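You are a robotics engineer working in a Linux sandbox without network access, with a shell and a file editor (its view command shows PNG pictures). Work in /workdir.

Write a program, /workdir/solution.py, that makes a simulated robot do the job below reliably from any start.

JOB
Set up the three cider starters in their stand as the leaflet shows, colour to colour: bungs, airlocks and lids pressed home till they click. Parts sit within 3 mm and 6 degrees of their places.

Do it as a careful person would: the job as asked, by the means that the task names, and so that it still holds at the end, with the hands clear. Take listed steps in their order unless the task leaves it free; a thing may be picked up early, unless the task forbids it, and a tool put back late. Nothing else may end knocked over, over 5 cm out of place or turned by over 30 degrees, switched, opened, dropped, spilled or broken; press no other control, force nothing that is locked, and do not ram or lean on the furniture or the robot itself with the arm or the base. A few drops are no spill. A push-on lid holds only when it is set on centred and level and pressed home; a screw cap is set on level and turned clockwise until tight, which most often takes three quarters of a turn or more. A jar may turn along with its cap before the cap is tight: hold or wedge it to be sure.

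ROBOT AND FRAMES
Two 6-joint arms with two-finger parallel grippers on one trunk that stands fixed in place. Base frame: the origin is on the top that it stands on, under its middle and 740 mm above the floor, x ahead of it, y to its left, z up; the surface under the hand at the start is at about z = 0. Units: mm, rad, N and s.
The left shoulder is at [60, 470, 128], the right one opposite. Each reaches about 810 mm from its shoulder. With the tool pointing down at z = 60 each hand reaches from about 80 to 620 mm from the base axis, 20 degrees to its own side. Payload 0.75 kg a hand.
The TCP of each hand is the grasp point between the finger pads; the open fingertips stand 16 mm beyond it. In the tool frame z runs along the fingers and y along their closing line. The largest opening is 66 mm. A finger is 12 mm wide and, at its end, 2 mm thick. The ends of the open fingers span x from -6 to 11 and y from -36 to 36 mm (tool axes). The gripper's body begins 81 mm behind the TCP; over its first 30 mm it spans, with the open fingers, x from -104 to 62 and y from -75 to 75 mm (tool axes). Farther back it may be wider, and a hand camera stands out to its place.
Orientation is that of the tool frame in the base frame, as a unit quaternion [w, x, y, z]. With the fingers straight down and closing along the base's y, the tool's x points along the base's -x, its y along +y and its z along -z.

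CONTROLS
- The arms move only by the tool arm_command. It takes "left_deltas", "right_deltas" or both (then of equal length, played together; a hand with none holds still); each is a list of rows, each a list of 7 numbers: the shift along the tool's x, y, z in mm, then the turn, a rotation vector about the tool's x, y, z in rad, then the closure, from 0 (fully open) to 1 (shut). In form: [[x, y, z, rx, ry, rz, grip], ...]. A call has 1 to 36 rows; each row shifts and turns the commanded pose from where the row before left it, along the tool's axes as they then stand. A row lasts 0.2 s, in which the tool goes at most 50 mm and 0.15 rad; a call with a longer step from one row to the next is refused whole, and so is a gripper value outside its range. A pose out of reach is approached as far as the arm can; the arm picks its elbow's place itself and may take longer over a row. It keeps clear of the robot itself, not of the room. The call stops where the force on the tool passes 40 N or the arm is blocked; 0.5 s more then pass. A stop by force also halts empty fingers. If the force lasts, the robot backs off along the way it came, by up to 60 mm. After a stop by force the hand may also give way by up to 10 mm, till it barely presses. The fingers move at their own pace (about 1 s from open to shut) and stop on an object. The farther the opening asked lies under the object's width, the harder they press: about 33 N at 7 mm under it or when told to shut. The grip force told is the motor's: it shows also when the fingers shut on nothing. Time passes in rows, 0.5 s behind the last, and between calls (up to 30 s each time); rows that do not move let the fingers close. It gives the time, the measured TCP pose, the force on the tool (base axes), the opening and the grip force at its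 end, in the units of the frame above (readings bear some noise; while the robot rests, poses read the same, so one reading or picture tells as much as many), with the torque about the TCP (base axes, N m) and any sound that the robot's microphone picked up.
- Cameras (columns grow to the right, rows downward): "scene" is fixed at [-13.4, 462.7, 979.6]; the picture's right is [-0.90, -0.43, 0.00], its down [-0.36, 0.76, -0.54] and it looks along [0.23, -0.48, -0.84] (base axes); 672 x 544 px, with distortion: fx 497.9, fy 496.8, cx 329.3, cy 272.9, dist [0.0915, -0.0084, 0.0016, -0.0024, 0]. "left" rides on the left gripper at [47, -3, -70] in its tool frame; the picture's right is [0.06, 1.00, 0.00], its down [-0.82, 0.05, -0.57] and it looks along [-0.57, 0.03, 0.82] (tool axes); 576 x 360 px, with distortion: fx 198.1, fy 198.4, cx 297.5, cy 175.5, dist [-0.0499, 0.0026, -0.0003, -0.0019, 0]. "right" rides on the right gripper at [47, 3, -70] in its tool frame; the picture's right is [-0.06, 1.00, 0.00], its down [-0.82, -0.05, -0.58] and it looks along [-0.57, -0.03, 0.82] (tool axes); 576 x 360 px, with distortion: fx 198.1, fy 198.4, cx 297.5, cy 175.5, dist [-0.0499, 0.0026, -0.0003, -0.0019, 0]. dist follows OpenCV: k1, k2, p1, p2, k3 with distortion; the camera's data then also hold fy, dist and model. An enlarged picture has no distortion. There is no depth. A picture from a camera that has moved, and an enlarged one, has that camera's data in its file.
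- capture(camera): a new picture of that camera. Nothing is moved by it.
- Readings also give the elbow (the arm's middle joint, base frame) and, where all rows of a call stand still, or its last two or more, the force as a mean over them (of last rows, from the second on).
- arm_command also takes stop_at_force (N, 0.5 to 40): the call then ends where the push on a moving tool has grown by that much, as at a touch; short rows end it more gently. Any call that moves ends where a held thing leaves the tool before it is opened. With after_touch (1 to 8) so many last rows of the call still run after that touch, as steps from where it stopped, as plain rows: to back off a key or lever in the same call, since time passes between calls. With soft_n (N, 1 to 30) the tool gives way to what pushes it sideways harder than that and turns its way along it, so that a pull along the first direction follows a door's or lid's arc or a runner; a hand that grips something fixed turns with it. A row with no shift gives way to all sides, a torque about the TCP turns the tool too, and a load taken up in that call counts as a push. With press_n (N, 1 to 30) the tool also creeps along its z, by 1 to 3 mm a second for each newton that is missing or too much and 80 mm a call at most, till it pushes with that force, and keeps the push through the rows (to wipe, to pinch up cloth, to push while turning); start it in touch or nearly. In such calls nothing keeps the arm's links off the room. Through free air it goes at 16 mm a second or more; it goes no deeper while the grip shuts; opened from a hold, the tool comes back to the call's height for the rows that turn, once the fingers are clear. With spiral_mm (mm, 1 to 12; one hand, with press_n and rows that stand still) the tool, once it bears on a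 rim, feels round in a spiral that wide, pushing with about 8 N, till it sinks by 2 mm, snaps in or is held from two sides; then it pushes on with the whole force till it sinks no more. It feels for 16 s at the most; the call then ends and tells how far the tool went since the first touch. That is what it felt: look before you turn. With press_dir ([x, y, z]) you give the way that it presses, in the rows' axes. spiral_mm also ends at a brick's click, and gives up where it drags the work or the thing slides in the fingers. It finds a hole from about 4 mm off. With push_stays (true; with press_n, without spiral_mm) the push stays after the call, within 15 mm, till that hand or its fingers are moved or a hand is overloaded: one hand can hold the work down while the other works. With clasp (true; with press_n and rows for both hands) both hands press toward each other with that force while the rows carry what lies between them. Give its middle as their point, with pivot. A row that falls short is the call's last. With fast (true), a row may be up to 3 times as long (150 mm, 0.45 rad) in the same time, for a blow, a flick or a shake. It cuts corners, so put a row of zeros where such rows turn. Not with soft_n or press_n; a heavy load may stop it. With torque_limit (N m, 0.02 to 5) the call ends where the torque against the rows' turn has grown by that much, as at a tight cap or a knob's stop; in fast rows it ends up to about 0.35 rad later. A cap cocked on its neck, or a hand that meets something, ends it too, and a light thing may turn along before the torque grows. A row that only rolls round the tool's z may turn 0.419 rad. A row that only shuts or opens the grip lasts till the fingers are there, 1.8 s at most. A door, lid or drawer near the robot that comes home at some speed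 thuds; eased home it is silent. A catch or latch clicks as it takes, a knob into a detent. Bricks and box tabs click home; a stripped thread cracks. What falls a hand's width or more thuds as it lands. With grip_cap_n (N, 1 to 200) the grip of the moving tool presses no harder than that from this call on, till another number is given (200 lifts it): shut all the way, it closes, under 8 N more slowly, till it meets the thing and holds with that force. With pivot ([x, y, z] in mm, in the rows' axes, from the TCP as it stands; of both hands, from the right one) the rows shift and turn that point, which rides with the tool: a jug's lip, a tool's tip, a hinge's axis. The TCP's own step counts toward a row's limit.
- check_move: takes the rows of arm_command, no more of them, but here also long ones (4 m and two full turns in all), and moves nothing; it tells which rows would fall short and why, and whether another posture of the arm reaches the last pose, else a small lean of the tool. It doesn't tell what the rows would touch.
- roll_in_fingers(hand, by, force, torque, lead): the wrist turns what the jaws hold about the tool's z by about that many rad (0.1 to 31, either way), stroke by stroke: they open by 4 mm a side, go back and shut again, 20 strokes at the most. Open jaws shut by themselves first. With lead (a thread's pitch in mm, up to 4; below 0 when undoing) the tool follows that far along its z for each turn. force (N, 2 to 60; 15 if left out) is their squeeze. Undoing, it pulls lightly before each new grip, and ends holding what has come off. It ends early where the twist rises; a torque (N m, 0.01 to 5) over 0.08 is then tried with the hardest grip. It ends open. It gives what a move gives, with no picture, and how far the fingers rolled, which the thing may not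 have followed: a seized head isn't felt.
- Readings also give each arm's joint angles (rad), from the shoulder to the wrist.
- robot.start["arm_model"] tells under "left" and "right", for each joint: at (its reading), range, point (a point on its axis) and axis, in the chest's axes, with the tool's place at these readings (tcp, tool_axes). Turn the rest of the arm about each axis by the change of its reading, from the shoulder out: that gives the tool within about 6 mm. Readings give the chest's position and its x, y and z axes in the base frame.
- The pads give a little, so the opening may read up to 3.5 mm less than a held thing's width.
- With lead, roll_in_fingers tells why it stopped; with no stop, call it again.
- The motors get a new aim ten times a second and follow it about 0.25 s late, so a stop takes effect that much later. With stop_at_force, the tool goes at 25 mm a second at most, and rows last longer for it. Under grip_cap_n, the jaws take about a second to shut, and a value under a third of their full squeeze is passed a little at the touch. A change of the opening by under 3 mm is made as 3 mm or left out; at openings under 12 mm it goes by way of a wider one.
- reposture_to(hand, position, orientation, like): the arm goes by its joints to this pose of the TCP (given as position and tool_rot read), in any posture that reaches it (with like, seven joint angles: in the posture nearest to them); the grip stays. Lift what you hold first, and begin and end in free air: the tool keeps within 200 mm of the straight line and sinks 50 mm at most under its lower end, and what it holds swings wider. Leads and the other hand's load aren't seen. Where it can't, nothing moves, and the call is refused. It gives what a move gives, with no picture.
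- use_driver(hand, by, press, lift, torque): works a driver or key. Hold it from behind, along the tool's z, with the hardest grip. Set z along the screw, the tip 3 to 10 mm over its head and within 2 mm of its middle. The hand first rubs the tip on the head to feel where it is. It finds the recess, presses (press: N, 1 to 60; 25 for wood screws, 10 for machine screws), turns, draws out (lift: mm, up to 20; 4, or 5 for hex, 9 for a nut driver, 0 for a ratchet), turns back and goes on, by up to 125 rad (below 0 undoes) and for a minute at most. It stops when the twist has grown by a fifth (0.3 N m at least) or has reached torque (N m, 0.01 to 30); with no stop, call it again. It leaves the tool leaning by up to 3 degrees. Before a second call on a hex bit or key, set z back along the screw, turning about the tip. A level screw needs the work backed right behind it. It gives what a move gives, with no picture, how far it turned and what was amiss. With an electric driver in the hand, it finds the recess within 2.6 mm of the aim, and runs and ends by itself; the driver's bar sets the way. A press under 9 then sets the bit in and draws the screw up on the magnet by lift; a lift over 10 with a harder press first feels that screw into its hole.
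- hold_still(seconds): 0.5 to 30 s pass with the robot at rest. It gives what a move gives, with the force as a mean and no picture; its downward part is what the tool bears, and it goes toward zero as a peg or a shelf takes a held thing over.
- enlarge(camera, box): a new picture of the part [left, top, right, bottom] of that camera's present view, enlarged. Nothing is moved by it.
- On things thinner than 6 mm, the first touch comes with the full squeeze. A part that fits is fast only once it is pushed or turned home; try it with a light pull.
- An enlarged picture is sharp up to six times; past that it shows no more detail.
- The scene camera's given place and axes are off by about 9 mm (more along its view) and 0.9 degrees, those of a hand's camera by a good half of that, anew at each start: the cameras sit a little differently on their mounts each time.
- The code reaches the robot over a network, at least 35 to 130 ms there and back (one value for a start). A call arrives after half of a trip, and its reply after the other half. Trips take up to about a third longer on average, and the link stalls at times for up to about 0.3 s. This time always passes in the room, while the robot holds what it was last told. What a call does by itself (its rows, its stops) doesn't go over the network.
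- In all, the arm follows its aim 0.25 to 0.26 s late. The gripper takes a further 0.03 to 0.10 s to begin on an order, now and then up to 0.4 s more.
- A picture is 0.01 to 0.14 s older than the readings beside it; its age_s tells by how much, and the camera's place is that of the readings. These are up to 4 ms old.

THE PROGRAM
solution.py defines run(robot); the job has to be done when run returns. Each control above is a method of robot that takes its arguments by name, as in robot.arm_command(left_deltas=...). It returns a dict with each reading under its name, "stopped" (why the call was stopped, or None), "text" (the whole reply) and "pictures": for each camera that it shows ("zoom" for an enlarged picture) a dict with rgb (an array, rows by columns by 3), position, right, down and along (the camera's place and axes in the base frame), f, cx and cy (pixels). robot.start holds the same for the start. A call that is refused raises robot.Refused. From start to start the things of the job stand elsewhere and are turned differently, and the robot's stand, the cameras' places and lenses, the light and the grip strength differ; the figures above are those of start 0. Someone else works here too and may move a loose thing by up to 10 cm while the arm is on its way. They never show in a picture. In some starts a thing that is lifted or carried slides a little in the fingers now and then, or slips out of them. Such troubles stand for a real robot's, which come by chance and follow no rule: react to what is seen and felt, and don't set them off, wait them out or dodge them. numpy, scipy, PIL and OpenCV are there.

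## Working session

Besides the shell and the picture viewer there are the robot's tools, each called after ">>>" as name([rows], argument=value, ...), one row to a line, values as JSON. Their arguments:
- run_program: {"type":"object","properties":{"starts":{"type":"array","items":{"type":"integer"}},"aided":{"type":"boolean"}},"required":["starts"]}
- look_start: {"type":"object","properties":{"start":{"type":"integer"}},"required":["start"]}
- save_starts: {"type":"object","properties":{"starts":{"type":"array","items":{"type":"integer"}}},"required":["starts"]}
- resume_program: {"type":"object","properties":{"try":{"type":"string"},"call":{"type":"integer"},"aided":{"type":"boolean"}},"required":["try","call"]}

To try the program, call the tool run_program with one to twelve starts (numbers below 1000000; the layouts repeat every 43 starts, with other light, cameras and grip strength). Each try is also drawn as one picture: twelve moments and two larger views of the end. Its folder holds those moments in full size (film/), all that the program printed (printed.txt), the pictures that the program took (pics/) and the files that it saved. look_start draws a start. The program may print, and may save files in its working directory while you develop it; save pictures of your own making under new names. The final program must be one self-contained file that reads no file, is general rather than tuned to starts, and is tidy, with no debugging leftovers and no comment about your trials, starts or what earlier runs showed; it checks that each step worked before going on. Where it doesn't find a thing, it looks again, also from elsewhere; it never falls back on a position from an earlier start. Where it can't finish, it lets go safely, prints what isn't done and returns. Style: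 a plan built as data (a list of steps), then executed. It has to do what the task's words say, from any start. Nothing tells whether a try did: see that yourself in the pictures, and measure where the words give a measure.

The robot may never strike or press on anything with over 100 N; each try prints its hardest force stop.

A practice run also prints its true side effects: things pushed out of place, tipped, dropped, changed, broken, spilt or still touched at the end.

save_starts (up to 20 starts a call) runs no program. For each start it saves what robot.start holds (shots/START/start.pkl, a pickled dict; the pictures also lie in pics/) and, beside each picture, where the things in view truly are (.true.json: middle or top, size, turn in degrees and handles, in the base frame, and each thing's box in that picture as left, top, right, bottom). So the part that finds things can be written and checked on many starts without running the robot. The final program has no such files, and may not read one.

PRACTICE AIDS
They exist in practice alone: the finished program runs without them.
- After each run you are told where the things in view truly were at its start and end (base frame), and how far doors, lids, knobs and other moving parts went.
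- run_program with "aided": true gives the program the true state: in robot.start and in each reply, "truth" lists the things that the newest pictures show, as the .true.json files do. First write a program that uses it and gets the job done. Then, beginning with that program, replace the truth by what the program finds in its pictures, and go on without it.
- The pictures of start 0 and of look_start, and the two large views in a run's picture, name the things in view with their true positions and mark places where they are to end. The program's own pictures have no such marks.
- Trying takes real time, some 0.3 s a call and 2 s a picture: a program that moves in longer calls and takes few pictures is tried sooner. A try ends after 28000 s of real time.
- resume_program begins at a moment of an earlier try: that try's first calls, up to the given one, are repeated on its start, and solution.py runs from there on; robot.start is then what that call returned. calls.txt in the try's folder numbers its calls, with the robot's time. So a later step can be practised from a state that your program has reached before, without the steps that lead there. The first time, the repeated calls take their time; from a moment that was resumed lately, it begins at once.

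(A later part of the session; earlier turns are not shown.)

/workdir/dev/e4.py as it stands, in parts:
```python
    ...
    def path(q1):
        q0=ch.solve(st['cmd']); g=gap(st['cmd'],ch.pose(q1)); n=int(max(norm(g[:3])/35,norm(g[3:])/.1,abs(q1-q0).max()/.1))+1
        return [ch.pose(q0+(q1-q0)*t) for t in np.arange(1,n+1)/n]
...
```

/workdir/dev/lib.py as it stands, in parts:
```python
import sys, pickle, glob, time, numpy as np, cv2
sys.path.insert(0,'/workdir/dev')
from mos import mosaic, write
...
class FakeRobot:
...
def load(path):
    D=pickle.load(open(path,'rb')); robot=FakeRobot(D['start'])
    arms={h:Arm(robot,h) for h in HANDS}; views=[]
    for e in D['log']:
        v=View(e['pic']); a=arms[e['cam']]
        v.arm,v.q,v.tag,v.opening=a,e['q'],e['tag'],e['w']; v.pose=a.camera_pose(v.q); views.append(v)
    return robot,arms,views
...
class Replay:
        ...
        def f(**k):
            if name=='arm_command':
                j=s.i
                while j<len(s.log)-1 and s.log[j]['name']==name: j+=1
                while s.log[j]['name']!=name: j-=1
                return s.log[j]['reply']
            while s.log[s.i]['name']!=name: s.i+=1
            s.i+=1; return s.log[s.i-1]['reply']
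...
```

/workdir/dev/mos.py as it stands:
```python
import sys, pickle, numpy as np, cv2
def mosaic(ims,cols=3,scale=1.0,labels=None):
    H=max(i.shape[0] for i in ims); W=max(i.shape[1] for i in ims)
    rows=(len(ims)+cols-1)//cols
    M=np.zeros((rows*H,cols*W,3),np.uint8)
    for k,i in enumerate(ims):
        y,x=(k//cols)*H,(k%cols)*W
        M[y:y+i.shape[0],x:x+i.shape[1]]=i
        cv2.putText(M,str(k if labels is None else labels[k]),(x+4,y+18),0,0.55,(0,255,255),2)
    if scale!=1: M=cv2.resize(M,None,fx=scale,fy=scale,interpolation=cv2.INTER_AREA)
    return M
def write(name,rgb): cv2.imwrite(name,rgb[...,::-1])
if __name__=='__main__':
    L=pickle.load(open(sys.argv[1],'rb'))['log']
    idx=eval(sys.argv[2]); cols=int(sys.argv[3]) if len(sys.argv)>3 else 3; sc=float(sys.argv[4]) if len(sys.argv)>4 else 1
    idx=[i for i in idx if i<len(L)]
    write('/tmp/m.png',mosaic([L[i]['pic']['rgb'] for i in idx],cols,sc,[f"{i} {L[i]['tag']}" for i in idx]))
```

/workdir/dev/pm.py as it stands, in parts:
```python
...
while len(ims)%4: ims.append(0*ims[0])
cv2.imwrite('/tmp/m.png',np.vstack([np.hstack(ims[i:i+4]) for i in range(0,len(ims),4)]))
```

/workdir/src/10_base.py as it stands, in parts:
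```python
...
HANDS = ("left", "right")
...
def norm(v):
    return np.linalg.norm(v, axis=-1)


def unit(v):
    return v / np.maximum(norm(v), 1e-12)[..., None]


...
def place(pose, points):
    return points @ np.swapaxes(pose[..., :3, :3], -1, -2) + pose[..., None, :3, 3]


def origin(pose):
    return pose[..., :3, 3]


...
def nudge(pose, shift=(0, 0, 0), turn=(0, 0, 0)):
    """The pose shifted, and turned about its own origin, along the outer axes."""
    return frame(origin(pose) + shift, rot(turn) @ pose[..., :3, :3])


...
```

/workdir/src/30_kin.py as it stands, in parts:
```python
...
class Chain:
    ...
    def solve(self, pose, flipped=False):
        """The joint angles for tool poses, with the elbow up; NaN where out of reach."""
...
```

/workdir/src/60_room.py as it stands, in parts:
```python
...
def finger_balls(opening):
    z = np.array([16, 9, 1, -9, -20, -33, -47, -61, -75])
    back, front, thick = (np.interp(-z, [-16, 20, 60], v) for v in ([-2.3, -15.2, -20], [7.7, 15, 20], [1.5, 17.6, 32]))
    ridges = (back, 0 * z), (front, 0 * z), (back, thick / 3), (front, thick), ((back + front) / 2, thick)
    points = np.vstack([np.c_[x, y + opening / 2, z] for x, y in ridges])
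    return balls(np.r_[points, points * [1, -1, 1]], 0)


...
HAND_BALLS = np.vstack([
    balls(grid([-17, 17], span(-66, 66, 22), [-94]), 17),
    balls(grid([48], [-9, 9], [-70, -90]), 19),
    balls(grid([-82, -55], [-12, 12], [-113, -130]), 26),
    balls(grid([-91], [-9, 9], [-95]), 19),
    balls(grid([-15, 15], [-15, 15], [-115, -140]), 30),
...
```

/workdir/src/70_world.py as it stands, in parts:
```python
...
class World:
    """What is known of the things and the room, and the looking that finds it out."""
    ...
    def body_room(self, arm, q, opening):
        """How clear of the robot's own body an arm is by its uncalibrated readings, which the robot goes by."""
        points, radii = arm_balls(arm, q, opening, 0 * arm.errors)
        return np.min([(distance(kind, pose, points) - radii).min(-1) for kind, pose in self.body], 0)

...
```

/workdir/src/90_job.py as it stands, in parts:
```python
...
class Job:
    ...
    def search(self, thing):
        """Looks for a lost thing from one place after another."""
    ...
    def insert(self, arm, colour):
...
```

```bash
cd /workdir; export OMP_NUM_THREADS=1 OPENBLAS_NUM_THREADS=1; cat > /tmp/b1.py <<'E'
import sys,re,collections; sys.path.insert(0,'/workdir/dev')
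from lib import *
B=[];why=collections.Counter()
for r in ('037_start37','037_start1'):
    D=pickle.load(open('/workdir/runs/%s/body.pkl'%r,'rb')); w=World(FakeRobot(D['start']))
    for o in D['out']:
        arm=w.arms[HANDS.index(o['arm'])]
        m=re.search(r"\(row (\d+): ([^;]*); short by ([\d.]+)",o['text'])
        why[m.group(2) if m else 'ok']+=1
        hit=bool(m and 'body' in m.group(2)); k=int(m.group(1))-6 if m else 29
        if k<1: why['early']+=1; continue
        rad=235-5*k+(float(m.group(3)) if hit else 5 if m else 0)
        u=unit((origin(o['poses'][0])-arm.chain.shoulder)*[1,1,0])
        P=nudge(o['poses'][0],u*(rad-235)); q=arm.chain.solve(P)
        if np.isnan(q).any(): continue
        B.append(dict(run=r,arm=arm.name,hit=hit,rad=rad,q=q,opening=o['opening'],pose=nudge(P,-arm.chain.shoulder*[1,1,0]),room=w.body_room(arm,q,o['opening']),shoulder=arm.chain.shoulder))
print(why); pickle.dump(B,open('/tmp/B.pkl','wb'))
for hit in (1,0):
    x=np.array([b['room'] for b in B if b['hit']==hit]); print(hit,len(x),np.percentile(x,[0,5,25,50,75,95,100]).round(0))
H=[b for b in B if b['hit']]
import matplotlib; matplotlib.use('Agg'); import matplotlib.pyplot as plt
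fig,ax=plt.subplots(2,3,figsize=(18,11))
lean=np.array([np.degrees(np.arctan2(-b['pose'][2,0],-b['pose'][2,2])) for b in H]); room=np.array([b['room'] for b in H]); z=np.array([b['pose'][2,3] for b in H]); rad=np.array([b['rad'] for b in H])
bear=np.array([np.arctan2(b['pose'][1,3],b['pose'][0,3]) for b in H]); yaw=np.array([np.arctan2(-b['pose'][0,1],b['pose'][1,1]) for b in H])
for a,(x,y,c,t) in zip(ax.flat,[(lean,room,z,'lean room z'),(z,room,lean,'z room lean'),(bear,room,z,'bear room z'),(lean,rad,z,'lean rad z'),((yaw-bear+1.57)%(2*np.pi),room,lean,'relyaw room lean'),(z,rad,lean,'z rad lean')]):
    fig.colorbar(a.scatter(x,y,c=c,s=8,cmap='jet'),ax=a); a.set_title(t)
plt.tight_layout(); plt.savefig('/tmp/m.png',dpi=80)
E
python3 /tmp/b1.py
```

```text
Counter({"the arm would meet the robot's body": 1595, 'ok': 205})
1 1595 [-59. -35. -12.  -0.  10.  25.  39.]
0 205 [-42. -38. -28. -21. -16. -12.  -7.]Traceback (most recent call last):
  File "/tmp/b1.py", line 21, in <module>
    import matplotlib; matplotlib.use('Agg'); import matplotlib.pyplot as plt
    ^^^^^^^^^^^^^^^^^
ModuleNotFoundError: No module named 'matplotlib'
```

```bash
cd /workdir && export OMP_NUM_THREADS=1 OPENBLAS_NUM_THREADS=1; cat > dev/plot.py <<'E'
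import cv2, numpy as np
def scat(x,y,c,t,W=560,H=420):
    im=np.full((H,W,3),255,np.uint8); f=lambda v:(v-v.min())/(np.ptp(v)+1e-9)
    col=cv2.applyColorMap(np.uint8(f(c)*255)[:,None],cv2.COLORMAP_JET)[:,0]
    for a,b,k in zip(40+f(x)*(W-50),H-25-f(y)*(H-50),col): cv2.circle(im,(int(a),int(b)),2,tuple(map(int,k)),-1)
    for s in np.linspace(0,1,6):
        cv2.putText(im,'%.3g'%(x.min()+s*np.ptp(x)),(int(25+s*(W-60)),H-6),0,.4,(0,0,0)); cv2.putText(im,'%.3g'%(y.min()+s*np.ptp(y)),(0,int(H-22-s*(H-50))),0,.4,(0,0,0))
    cv2.putText(im,t+' (%.3g..%.3g)'%(c.min(),c.max()),(60,14),0,.5,(0,0,0)); return im
def sheet(P,n=3): cv2.imwrite('/tmp/m.png',np.vstack([np.hstack([scat(*p) for p in P[i:i+n]]) for i in range(0,len(P),n)]))
E
cat > /tmp/b2.py <<'E'
import sys; sys.path.insert(0,'/workdir/dev')
from lib import *
from plot import *
B=pickle.load(open('/tmp/B.pkl','rb')); H=[b for b in B if b['hit']]
lean=np.array([np.degrees(np.arctan2(-b['pose'][2,0],-b['pose'][2,2])) for b in H]); room=np.array([b['room'] for b in H]); z=np.array([b['pose'][2,3] for b in H]); rad=np.array([b['rad'] for b in H])
bear=np.array([np.arctan2(b['pose'][1,3],b['pose'][0,3]) for b in H]); yaw=np.array([np.arctan2(-b['pose'][0,1],b['pose'][1,1]) for b in H]); op=np.array([b['opening'] for b in H])
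if __name__=='__main__': sheet([(lean,room,z,'lean room z'),(z,room,lean,'z room lean'),(bear,room,z,'bear room z'),(lean,rad,z,'lean rad z'),((yaw-bear+1.57)%(2*np.pi),room,lean,'relyaw room lean'),(z,rad,lean,'z rad lean')])
E
python3 /tmp/b2.py
```

```text
(no output)
```

View /tmp/m.png

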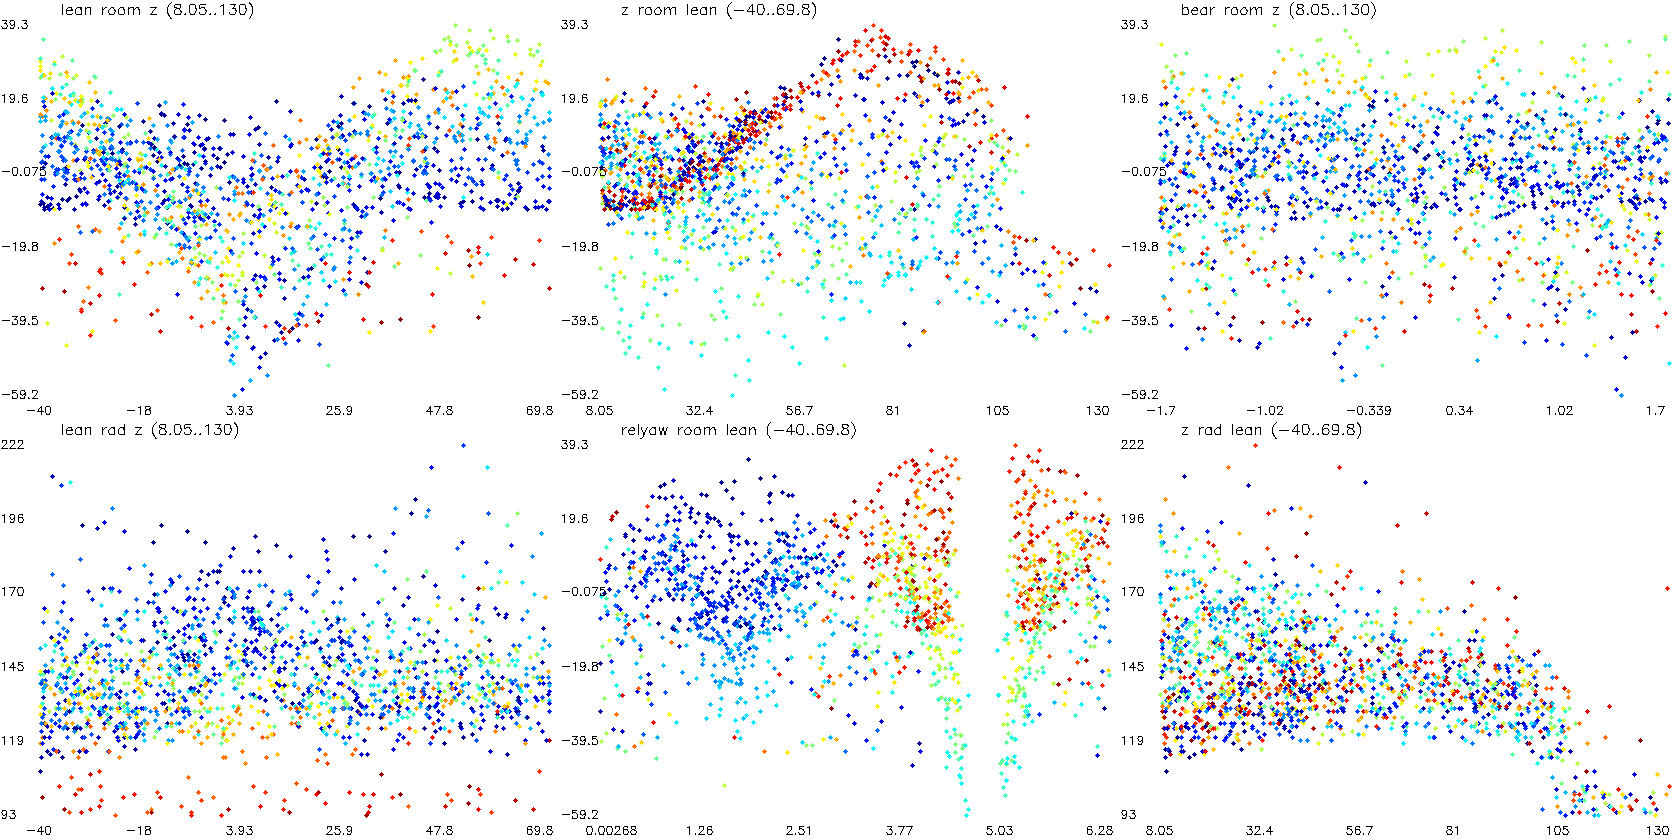

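```bash
cd /workdir && export OMP_NUM_THREADS=1 OPENBLAS_NUM_THREADS=1; cat > /tmp/b3.py <<'E'
exec(open('/tmp/b2.py').read().split("if __name__")[0])
from scipy.optimize import least_squares
P=np.array([b['pose'] for b in H])
F=np.array([place(b['pose'],finger_balls(b['opening'])[:,:3]) for b in H]); F66=place(P,finger_balls(66)[:,:3]); HB=place(P,HAND_BALLS[:,:3])
def cyl(p,R,Ht,cx=0):
    o=np.stack([norm(p[...,:2]-[cx,0])-R,p[...,2]-Ht],-1); return norm(np.maximum(o,0))+np.minimum(o.max(-1),0)
for name,FF in (('own',F),('66',F66)):
    def res(x,parts=False):
        a=cyl(FF,x[0],x[1],x[3]).min(1)-x[4]; b=(cyl(HB,x[0],x[1],x[3])-HAND_BALLS[:,3]-x[2]).min(1)-x[4]
        return (a,b) if parts else np.minimum(a,b)
    s=least_squares(res,[110,80,0,0,5],loss='cauchy',f_scale=2); r=res(s.x); print(name,s.x.round(1),np.percentile(r,[0,1,5,25,50,75,95,99,100]).round(1))
    if name=='own': R=r; a,b=res(s.x,True)
rel=(yaw-bear+1.57)%(2*np.pi); R=np.clip(R,-15,25)
sheet([(lean,R,z,'lean res z'),(z,R,lean,'z res lean'),(bear,R,z,'bear res z'),(op+np.random.rand(len(op))*3,R,z,'op res z'),(rel,R,lean,'relyaw res lean'),(np.clip(a-b,-40,40),R,z,'finger-hand res z')])
E
python3 /tmp/b3.py
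```

```text
own [ 321995.   321970.       -3.4       1.6 -321882.2] [-26.9 -17.9 -12.2  -4.6  -0.3   3.4  10.2  16.3  27.7]
66 [160.8 137.   -2.8   0.4 -50.6] [-27.8 -17.5 -12.7  -4.8  -0.2   4.6  10.8  18.4  28.4]
```

View /tmp/m.png

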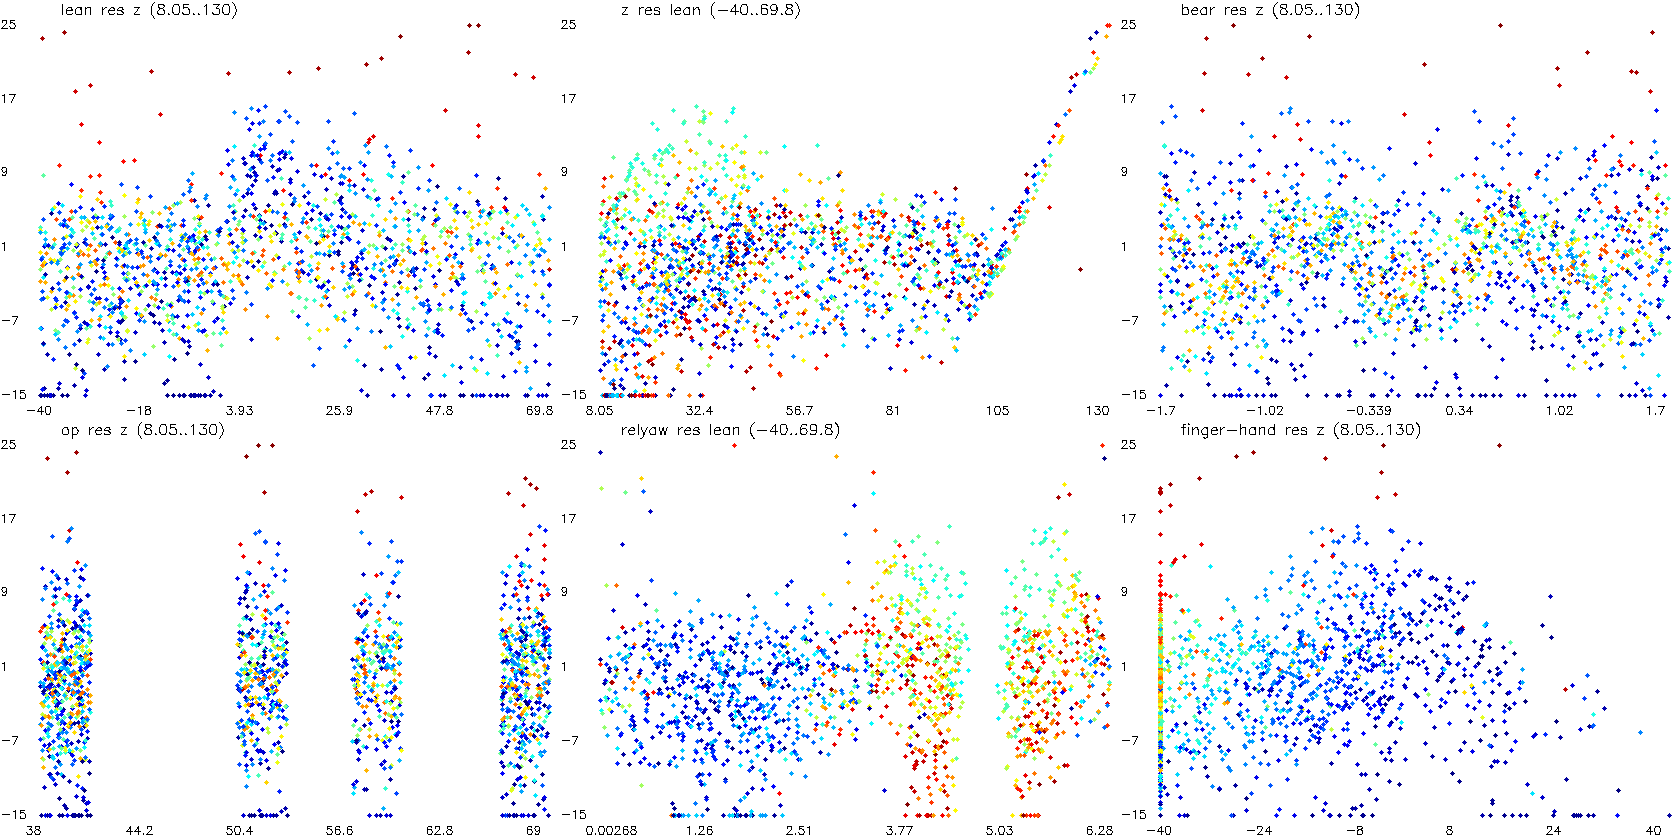

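```bash
cd /workdir && export OMP_NUM_THREADS=1 OPENBLAS_NUM_THREADS=1; cat > /tmp/b4.py <<'E'
exec(open('/tmp/b2.py').read().split("if __name__")[0])
from scipy.optimize import least_squares
P=np.array([b['pose'] for b in H]); rng=np.random.default_rng(int(sys.argv[1]))
K=int(sys.argv[2])
def hand(x):
    h=x[8:].reshape(-1,5); # x,y,z,r,share of opening
    pts=np.stack([h[:,0]+0*op[:,None],h[:,1]+h[:,4]*(op[:,None]-52)/2,h[:,2]+0*op[:,None]],-1)
    return place(P,np.concatenate([pts,pts*[1,-1,1]],1)),np.r_[h[:,3],h[:,3]]
def res(x):
    p,r=hand(x); a,b,zc,hz,rho,cx,c1,c2=x[:8]
    o=abs(p-[cx,0,zc])
    if MODE=='box': d=norm(np.maximum(o-[a,b,hz],0))-rho
    else: d=np.minimum.reduce([norm(o-[a,b,0])-rho,norm(o-[c1,0,0])-rho,norm(o-[0,c2,0])-rho])
    return np.r_[(d-r).min(1),0.02*(x-x0)]
for MODE in ('box','balls'):
  best=None
  for t in range(3):
    h=np.array([[2,28,8,6,1],[0,32,-25,15,1],[0,40,-60,20,1],[0,55,-95,22,0],[47,0,-75,20,0],[-75,0,-110,28,0],[0,30,-8,10,1],[0,0,-110,35,0]][:K],float)
    x0=np.r_[([20,20,45,1,90] if MODE=='box' else [45,45,45,1,55]),0,55,55,(h+rng.normal(size=h.shape)*[3,3,5,2,0]).ravel()]
    s=least_squares(res,x0,loss='cauchy',f_scale=1.5,max_nfev=60)
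    if best is None or s.cost<best.cost: best=s
  r=res(best.x)[:len(H)]; print(MODE,round(best.cost),best.x[:8].round(1),np.percentile(r,[0,1,5,25,50,75,95,99,100]).round(1)); print(best.x[8:].reshape(-1,5).round(1))
  pickle.dump((best.x,r),open('/tmp/fit_%s.pkl'%MODE,'wb'))
R=np.clip(r,-12,12); rel=(yaw-bear+1.57)%(2*np.pi); run=np.array([(b['run']=='037_start1')*2+(b['arm']=='left') for b in H])
sheet([(lean,R,z,'lean res z'),(z,R,lean,'z res lean'),(bear,R,z,'bear res z'),(op+np.random.rand(len(op))*3,R,z,'op res z'),(rel,R,lean,'relyaw res lean'),(run+np.random.rand(len(op))*.7,R,bear,'run res bear')])
E
time python3 /tmp/b4.py 0 8
```

```text
box 2932 [ 47.9  23.3  56.   -3.   81.2 -17.7  55.   55. ] [-36.4 -24.4  -9.7  -2.3   0.1   2.5  11.   14.3  18.7]
[[   3.9   25.3   13.5    4.7    1. ]
 [   0.3   33.3  -26.7   17.5    1. ]
 [  -0.4   33.2  -52.5   27.5    1. ]
 [   1.2   49.2  -91.4   31.     0.3]
 [  35.4   21.   -92.3   10.3   -6.4]
 [ -68.7    2.3 -127.7   -2.1   12.6]
 [   1.5   28.5   -0.2    9.1    1. ]
 [  -2.3    4.3 -106.4   36.7    0. ]]
balls 1929 [ 58.5  26.   58.6   1.   65.1 -21.7  55.5  41.8] [-36.5 -25.2  -9.1  -1.7  -0.1   1.3   3.6   5.7  25.4]
[[   2.8   26.1    7.7   17.3    1. ]
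 [ -17.3   46.2  -39.4   14.1    1. ]
 [  18.9   46.1  -37.4   13.6    1. ]
 [  -2.7   64.5  -93.6   27.7   -0. ]
 [   0.2  -32.4  -83.1   44.9   -0.3]
 [ -85.6  -33.   -86.   -12.9  -13.1]
 [  -5.5   35.2  -19.5   19.4    1. ]
 [   4.9   -3.8 -112.9   34.1    0. ]]
real	1m2.058s
user	0m52.296s
sys	0m9.737s
```

```bash
cd /workdir && export OMP_NUM_THREADS=1 OPENBLAS_NUM_THREADS=1; cat > /tmp/b5.py <<'E'
exec(open('/tmp/b2.py').read().split("if __name__")[0])
from scipy.optimize import least_squares
P=np.array([b['pose'] for b in H]); rng=np.random.default_rng(0)
F=np.array([place(b['pose'],finger_balls(b['opening'])[:,:3]) for b in H]); HB=place(P,HAND_BALLS[:,:3])
def base(p,x):
    a,b,zc,rho,a2,b2=x[:6]; o=p.copy(); o[...,1]=abs(o[...,1])
    return np.minimum(norm(o-[a,b,zc]),norm(o-[a2,b2,zc]))-rho
def own(x): return np.minimum(base(F,x).min(1),(base(HB,x)-HAND_BALLS[:,3]-x[6]).min(1))
def show(n,s,r): print(n,round(s.cost),s.x[:7].round(1),np.percentile(r,[0,1,5,25,50,75,95,99,100]).round(1))
s=least_squares(own,[37,26,58,75,-22,42,0],loss='cauchy',f_scale=2); show('own',s,own(s.x))
share=np.array([1,1,1,1,0,0,0])
def sph(x):
    h=x[6:].reshape(-1,4); pts=np.stack([h[:,0]+0*op[:,None],h[:,1]+share*op[:,None]/2,h[:,2]+0*op[:,None]],-1)
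    p=place(P,np.concatenate([pts,pts*[1,-1,1]],1))
    return np.r_[(base(p,x)-np.r_[h[:,3],h[:,3]]).min(1),0.03*(x-x0)]
best=None
for t in range(5):
    h=np.array([[2.8,0,7.7,17],[-5,9,-19,19],[-17,20,-39,14],[19,20,-37,14],[0,60,-93,27],[47,0,-75,20],[-75,0,-110,25]],float)
    x0=np.r_[37,26,58,65,-22,42,(h+(t>0)*rng.normal(size=h.shape)*[5,3,5,2]).ravel()]
    s=least_squares(sph,x0,loss='cauchy',f_scale=1.5,max_nfev=60); r=sph(s.x)[:len(H)]; show('sph',s,r)
    if best is None or s.cost<best.cost: best,R=s,r
print(best.x[6:].reshape(-1,4).round(1)); pickle.dump(best.x,open('/tmp/fit.pkl','wb'))
R=np.clip(R,-12,12); rel=(yaw-bear+1.57)%(2*np.pi); run=np.array([(b['run']=='037_start1')*2+(b['arm']=='left') for b in H])
sheet([(lean,R,z,'lean res z'),(z,R,lean,'z res lean'),(bear,R,z,'bear res z'),(op+np.random.rand(len(op))*3,R,z,'op res z'),(rel,R,lean,'relyaw res lean'),(run+np.random.rand(len(op))*.7,R,bear,'run res bear')])
E
time python3 /tmp/b5.py
```

```text
own 4101 [ 38.5  26.8  57.6  73.9 -22.   44.7 -24.6] [-37.7 -25.2  -7.6  -1.9   0.1   2.9  10.4  16.4  22.9]
sph 1895 [ 36.4  25.6  58.7  61.2 -21.8  41.3   2.5] [-36.6 -25.3  -8.   -1.6  -0.1   1.3   3.9   7.6  35.2]
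sph 1889 [ 36.6  25.8  58.5  62.2 -22.   41.7   2.6] [-36.4 -25.   -8.9  -1.7  -0.1   1.3   3.6   5.5  14. ]
sph 1921 [ 36.6  25.9  58.3  66.6 -20.9  41.6   1.4] [-37.2 -25.4  -9.5  -1.7  -0.1   1.3   3.5   5.3   8.5]
sph 1896 [ 36.5  25.7  58.5  60.4 -21.8  41.5   2.6] [-36.4 -25.1  -8.5  -1.7  -0.1   1.2   3.7   6.6  35.2]
sph 1900 [ 36.3  25.5  58.1  62.2 -21.8  41.1   2.8] [-36.8 -25.2  -8.   -1.6  -0.1   1.3   3.9   7.5  10.9]
[[   2.6    0.1    7.1   20.7]
 [  -6.7   11.2  -24.1   22.7]
 [ -20.2   21.7  -43.1   15.7]
 [  19.1   20.1  -38.6   17.2]
 [  -3.8   61.8  -96.5   34.6]
 [  79.2  -25.8  -99.6    4.6]
 [ -91.7   34.  -138.3   24. ]]
real	0m18.754s
user	0m17.788s
sys	0m0.923s
```

View /tmp/m.png

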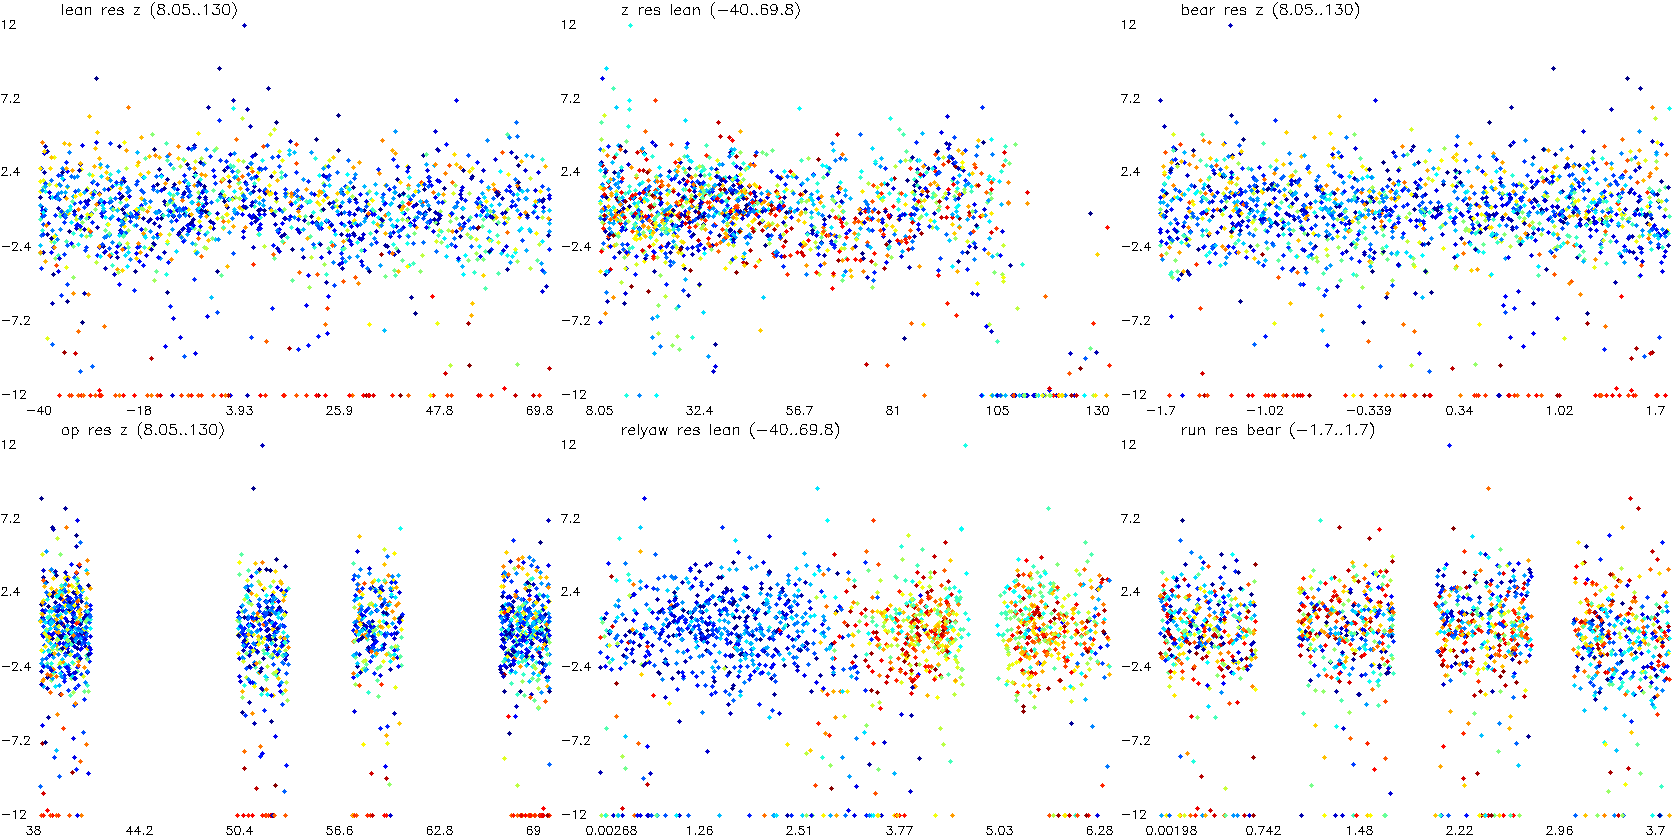

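```bash
cd /workdir && wc -l src/*.py && cat build.sh
```

```text
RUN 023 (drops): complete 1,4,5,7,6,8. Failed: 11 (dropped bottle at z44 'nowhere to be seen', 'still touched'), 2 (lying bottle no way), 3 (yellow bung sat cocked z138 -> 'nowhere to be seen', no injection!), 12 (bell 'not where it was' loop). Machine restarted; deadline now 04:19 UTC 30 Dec
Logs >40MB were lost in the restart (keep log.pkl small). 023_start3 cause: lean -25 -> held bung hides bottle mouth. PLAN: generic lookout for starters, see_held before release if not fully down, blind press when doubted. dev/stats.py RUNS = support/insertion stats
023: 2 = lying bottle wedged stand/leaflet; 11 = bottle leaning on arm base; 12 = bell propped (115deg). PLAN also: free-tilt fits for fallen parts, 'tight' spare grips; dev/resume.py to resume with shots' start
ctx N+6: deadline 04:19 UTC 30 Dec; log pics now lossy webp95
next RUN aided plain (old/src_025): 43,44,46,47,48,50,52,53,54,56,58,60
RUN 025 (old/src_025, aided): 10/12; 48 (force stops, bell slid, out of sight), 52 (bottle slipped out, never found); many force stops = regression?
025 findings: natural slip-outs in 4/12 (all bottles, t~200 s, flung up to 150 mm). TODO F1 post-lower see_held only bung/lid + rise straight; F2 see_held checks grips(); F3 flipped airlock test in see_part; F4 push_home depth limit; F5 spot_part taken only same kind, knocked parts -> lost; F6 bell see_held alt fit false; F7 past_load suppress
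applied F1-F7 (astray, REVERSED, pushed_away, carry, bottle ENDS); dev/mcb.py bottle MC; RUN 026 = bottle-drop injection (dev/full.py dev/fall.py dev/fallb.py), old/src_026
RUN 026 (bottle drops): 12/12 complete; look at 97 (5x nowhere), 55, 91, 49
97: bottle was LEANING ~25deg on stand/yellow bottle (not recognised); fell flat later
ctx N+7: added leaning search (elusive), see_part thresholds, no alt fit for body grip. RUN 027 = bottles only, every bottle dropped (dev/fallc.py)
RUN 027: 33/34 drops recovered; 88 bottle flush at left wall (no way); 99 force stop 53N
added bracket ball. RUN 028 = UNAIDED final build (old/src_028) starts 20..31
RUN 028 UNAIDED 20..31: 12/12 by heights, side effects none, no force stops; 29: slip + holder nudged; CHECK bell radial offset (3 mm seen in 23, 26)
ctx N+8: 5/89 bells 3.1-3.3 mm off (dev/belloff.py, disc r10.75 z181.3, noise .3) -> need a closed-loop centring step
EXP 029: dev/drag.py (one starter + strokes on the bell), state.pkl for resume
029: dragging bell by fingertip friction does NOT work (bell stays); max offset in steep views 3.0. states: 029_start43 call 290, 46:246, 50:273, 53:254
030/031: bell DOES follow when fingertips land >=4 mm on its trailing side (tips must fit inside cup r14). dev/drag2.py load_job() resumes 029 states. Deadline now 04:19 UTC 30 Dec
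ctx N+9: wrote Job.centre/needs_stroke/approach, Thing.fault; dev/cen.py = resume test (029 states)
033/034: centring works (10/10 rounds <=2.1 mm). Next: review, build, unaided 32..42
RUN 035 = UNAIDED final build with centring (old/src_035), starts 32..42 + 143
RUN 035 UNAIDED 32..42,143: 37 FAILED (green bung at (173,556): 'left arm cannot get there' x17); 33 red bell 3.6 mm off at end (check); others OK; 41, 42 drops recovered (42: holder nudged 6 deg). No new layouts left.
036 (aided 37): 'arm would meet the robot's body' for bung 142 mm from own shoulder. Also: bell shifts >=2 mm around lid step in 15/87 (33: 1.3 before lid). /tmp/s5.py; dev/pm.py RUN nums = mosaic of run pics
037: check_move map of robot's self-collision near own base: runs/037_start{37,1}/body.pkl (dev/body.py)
   139 src/10_base.py
   516 src/20_vision.py
    65 src/30_kin.py
   253 src/40_arm.py
    74 src/50_calib.py
    67 src/60_room.py
   367 src/70_world.py
   283 src/80_plan.py
   442 src/90_job.py
  2206 total
#!/bin/bash
# ./build.sh -> final; ./build.sh dev/x.py -> with dev recorder and x.py
cd /workdir; if [ $# -gt 0 ]; then cat src/*.py dev/rec.py "$@" > solution.py; else cat src/*.py > solution.py; fi
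python3 -m py_compile solution.py && rm -rf __pycache__
```

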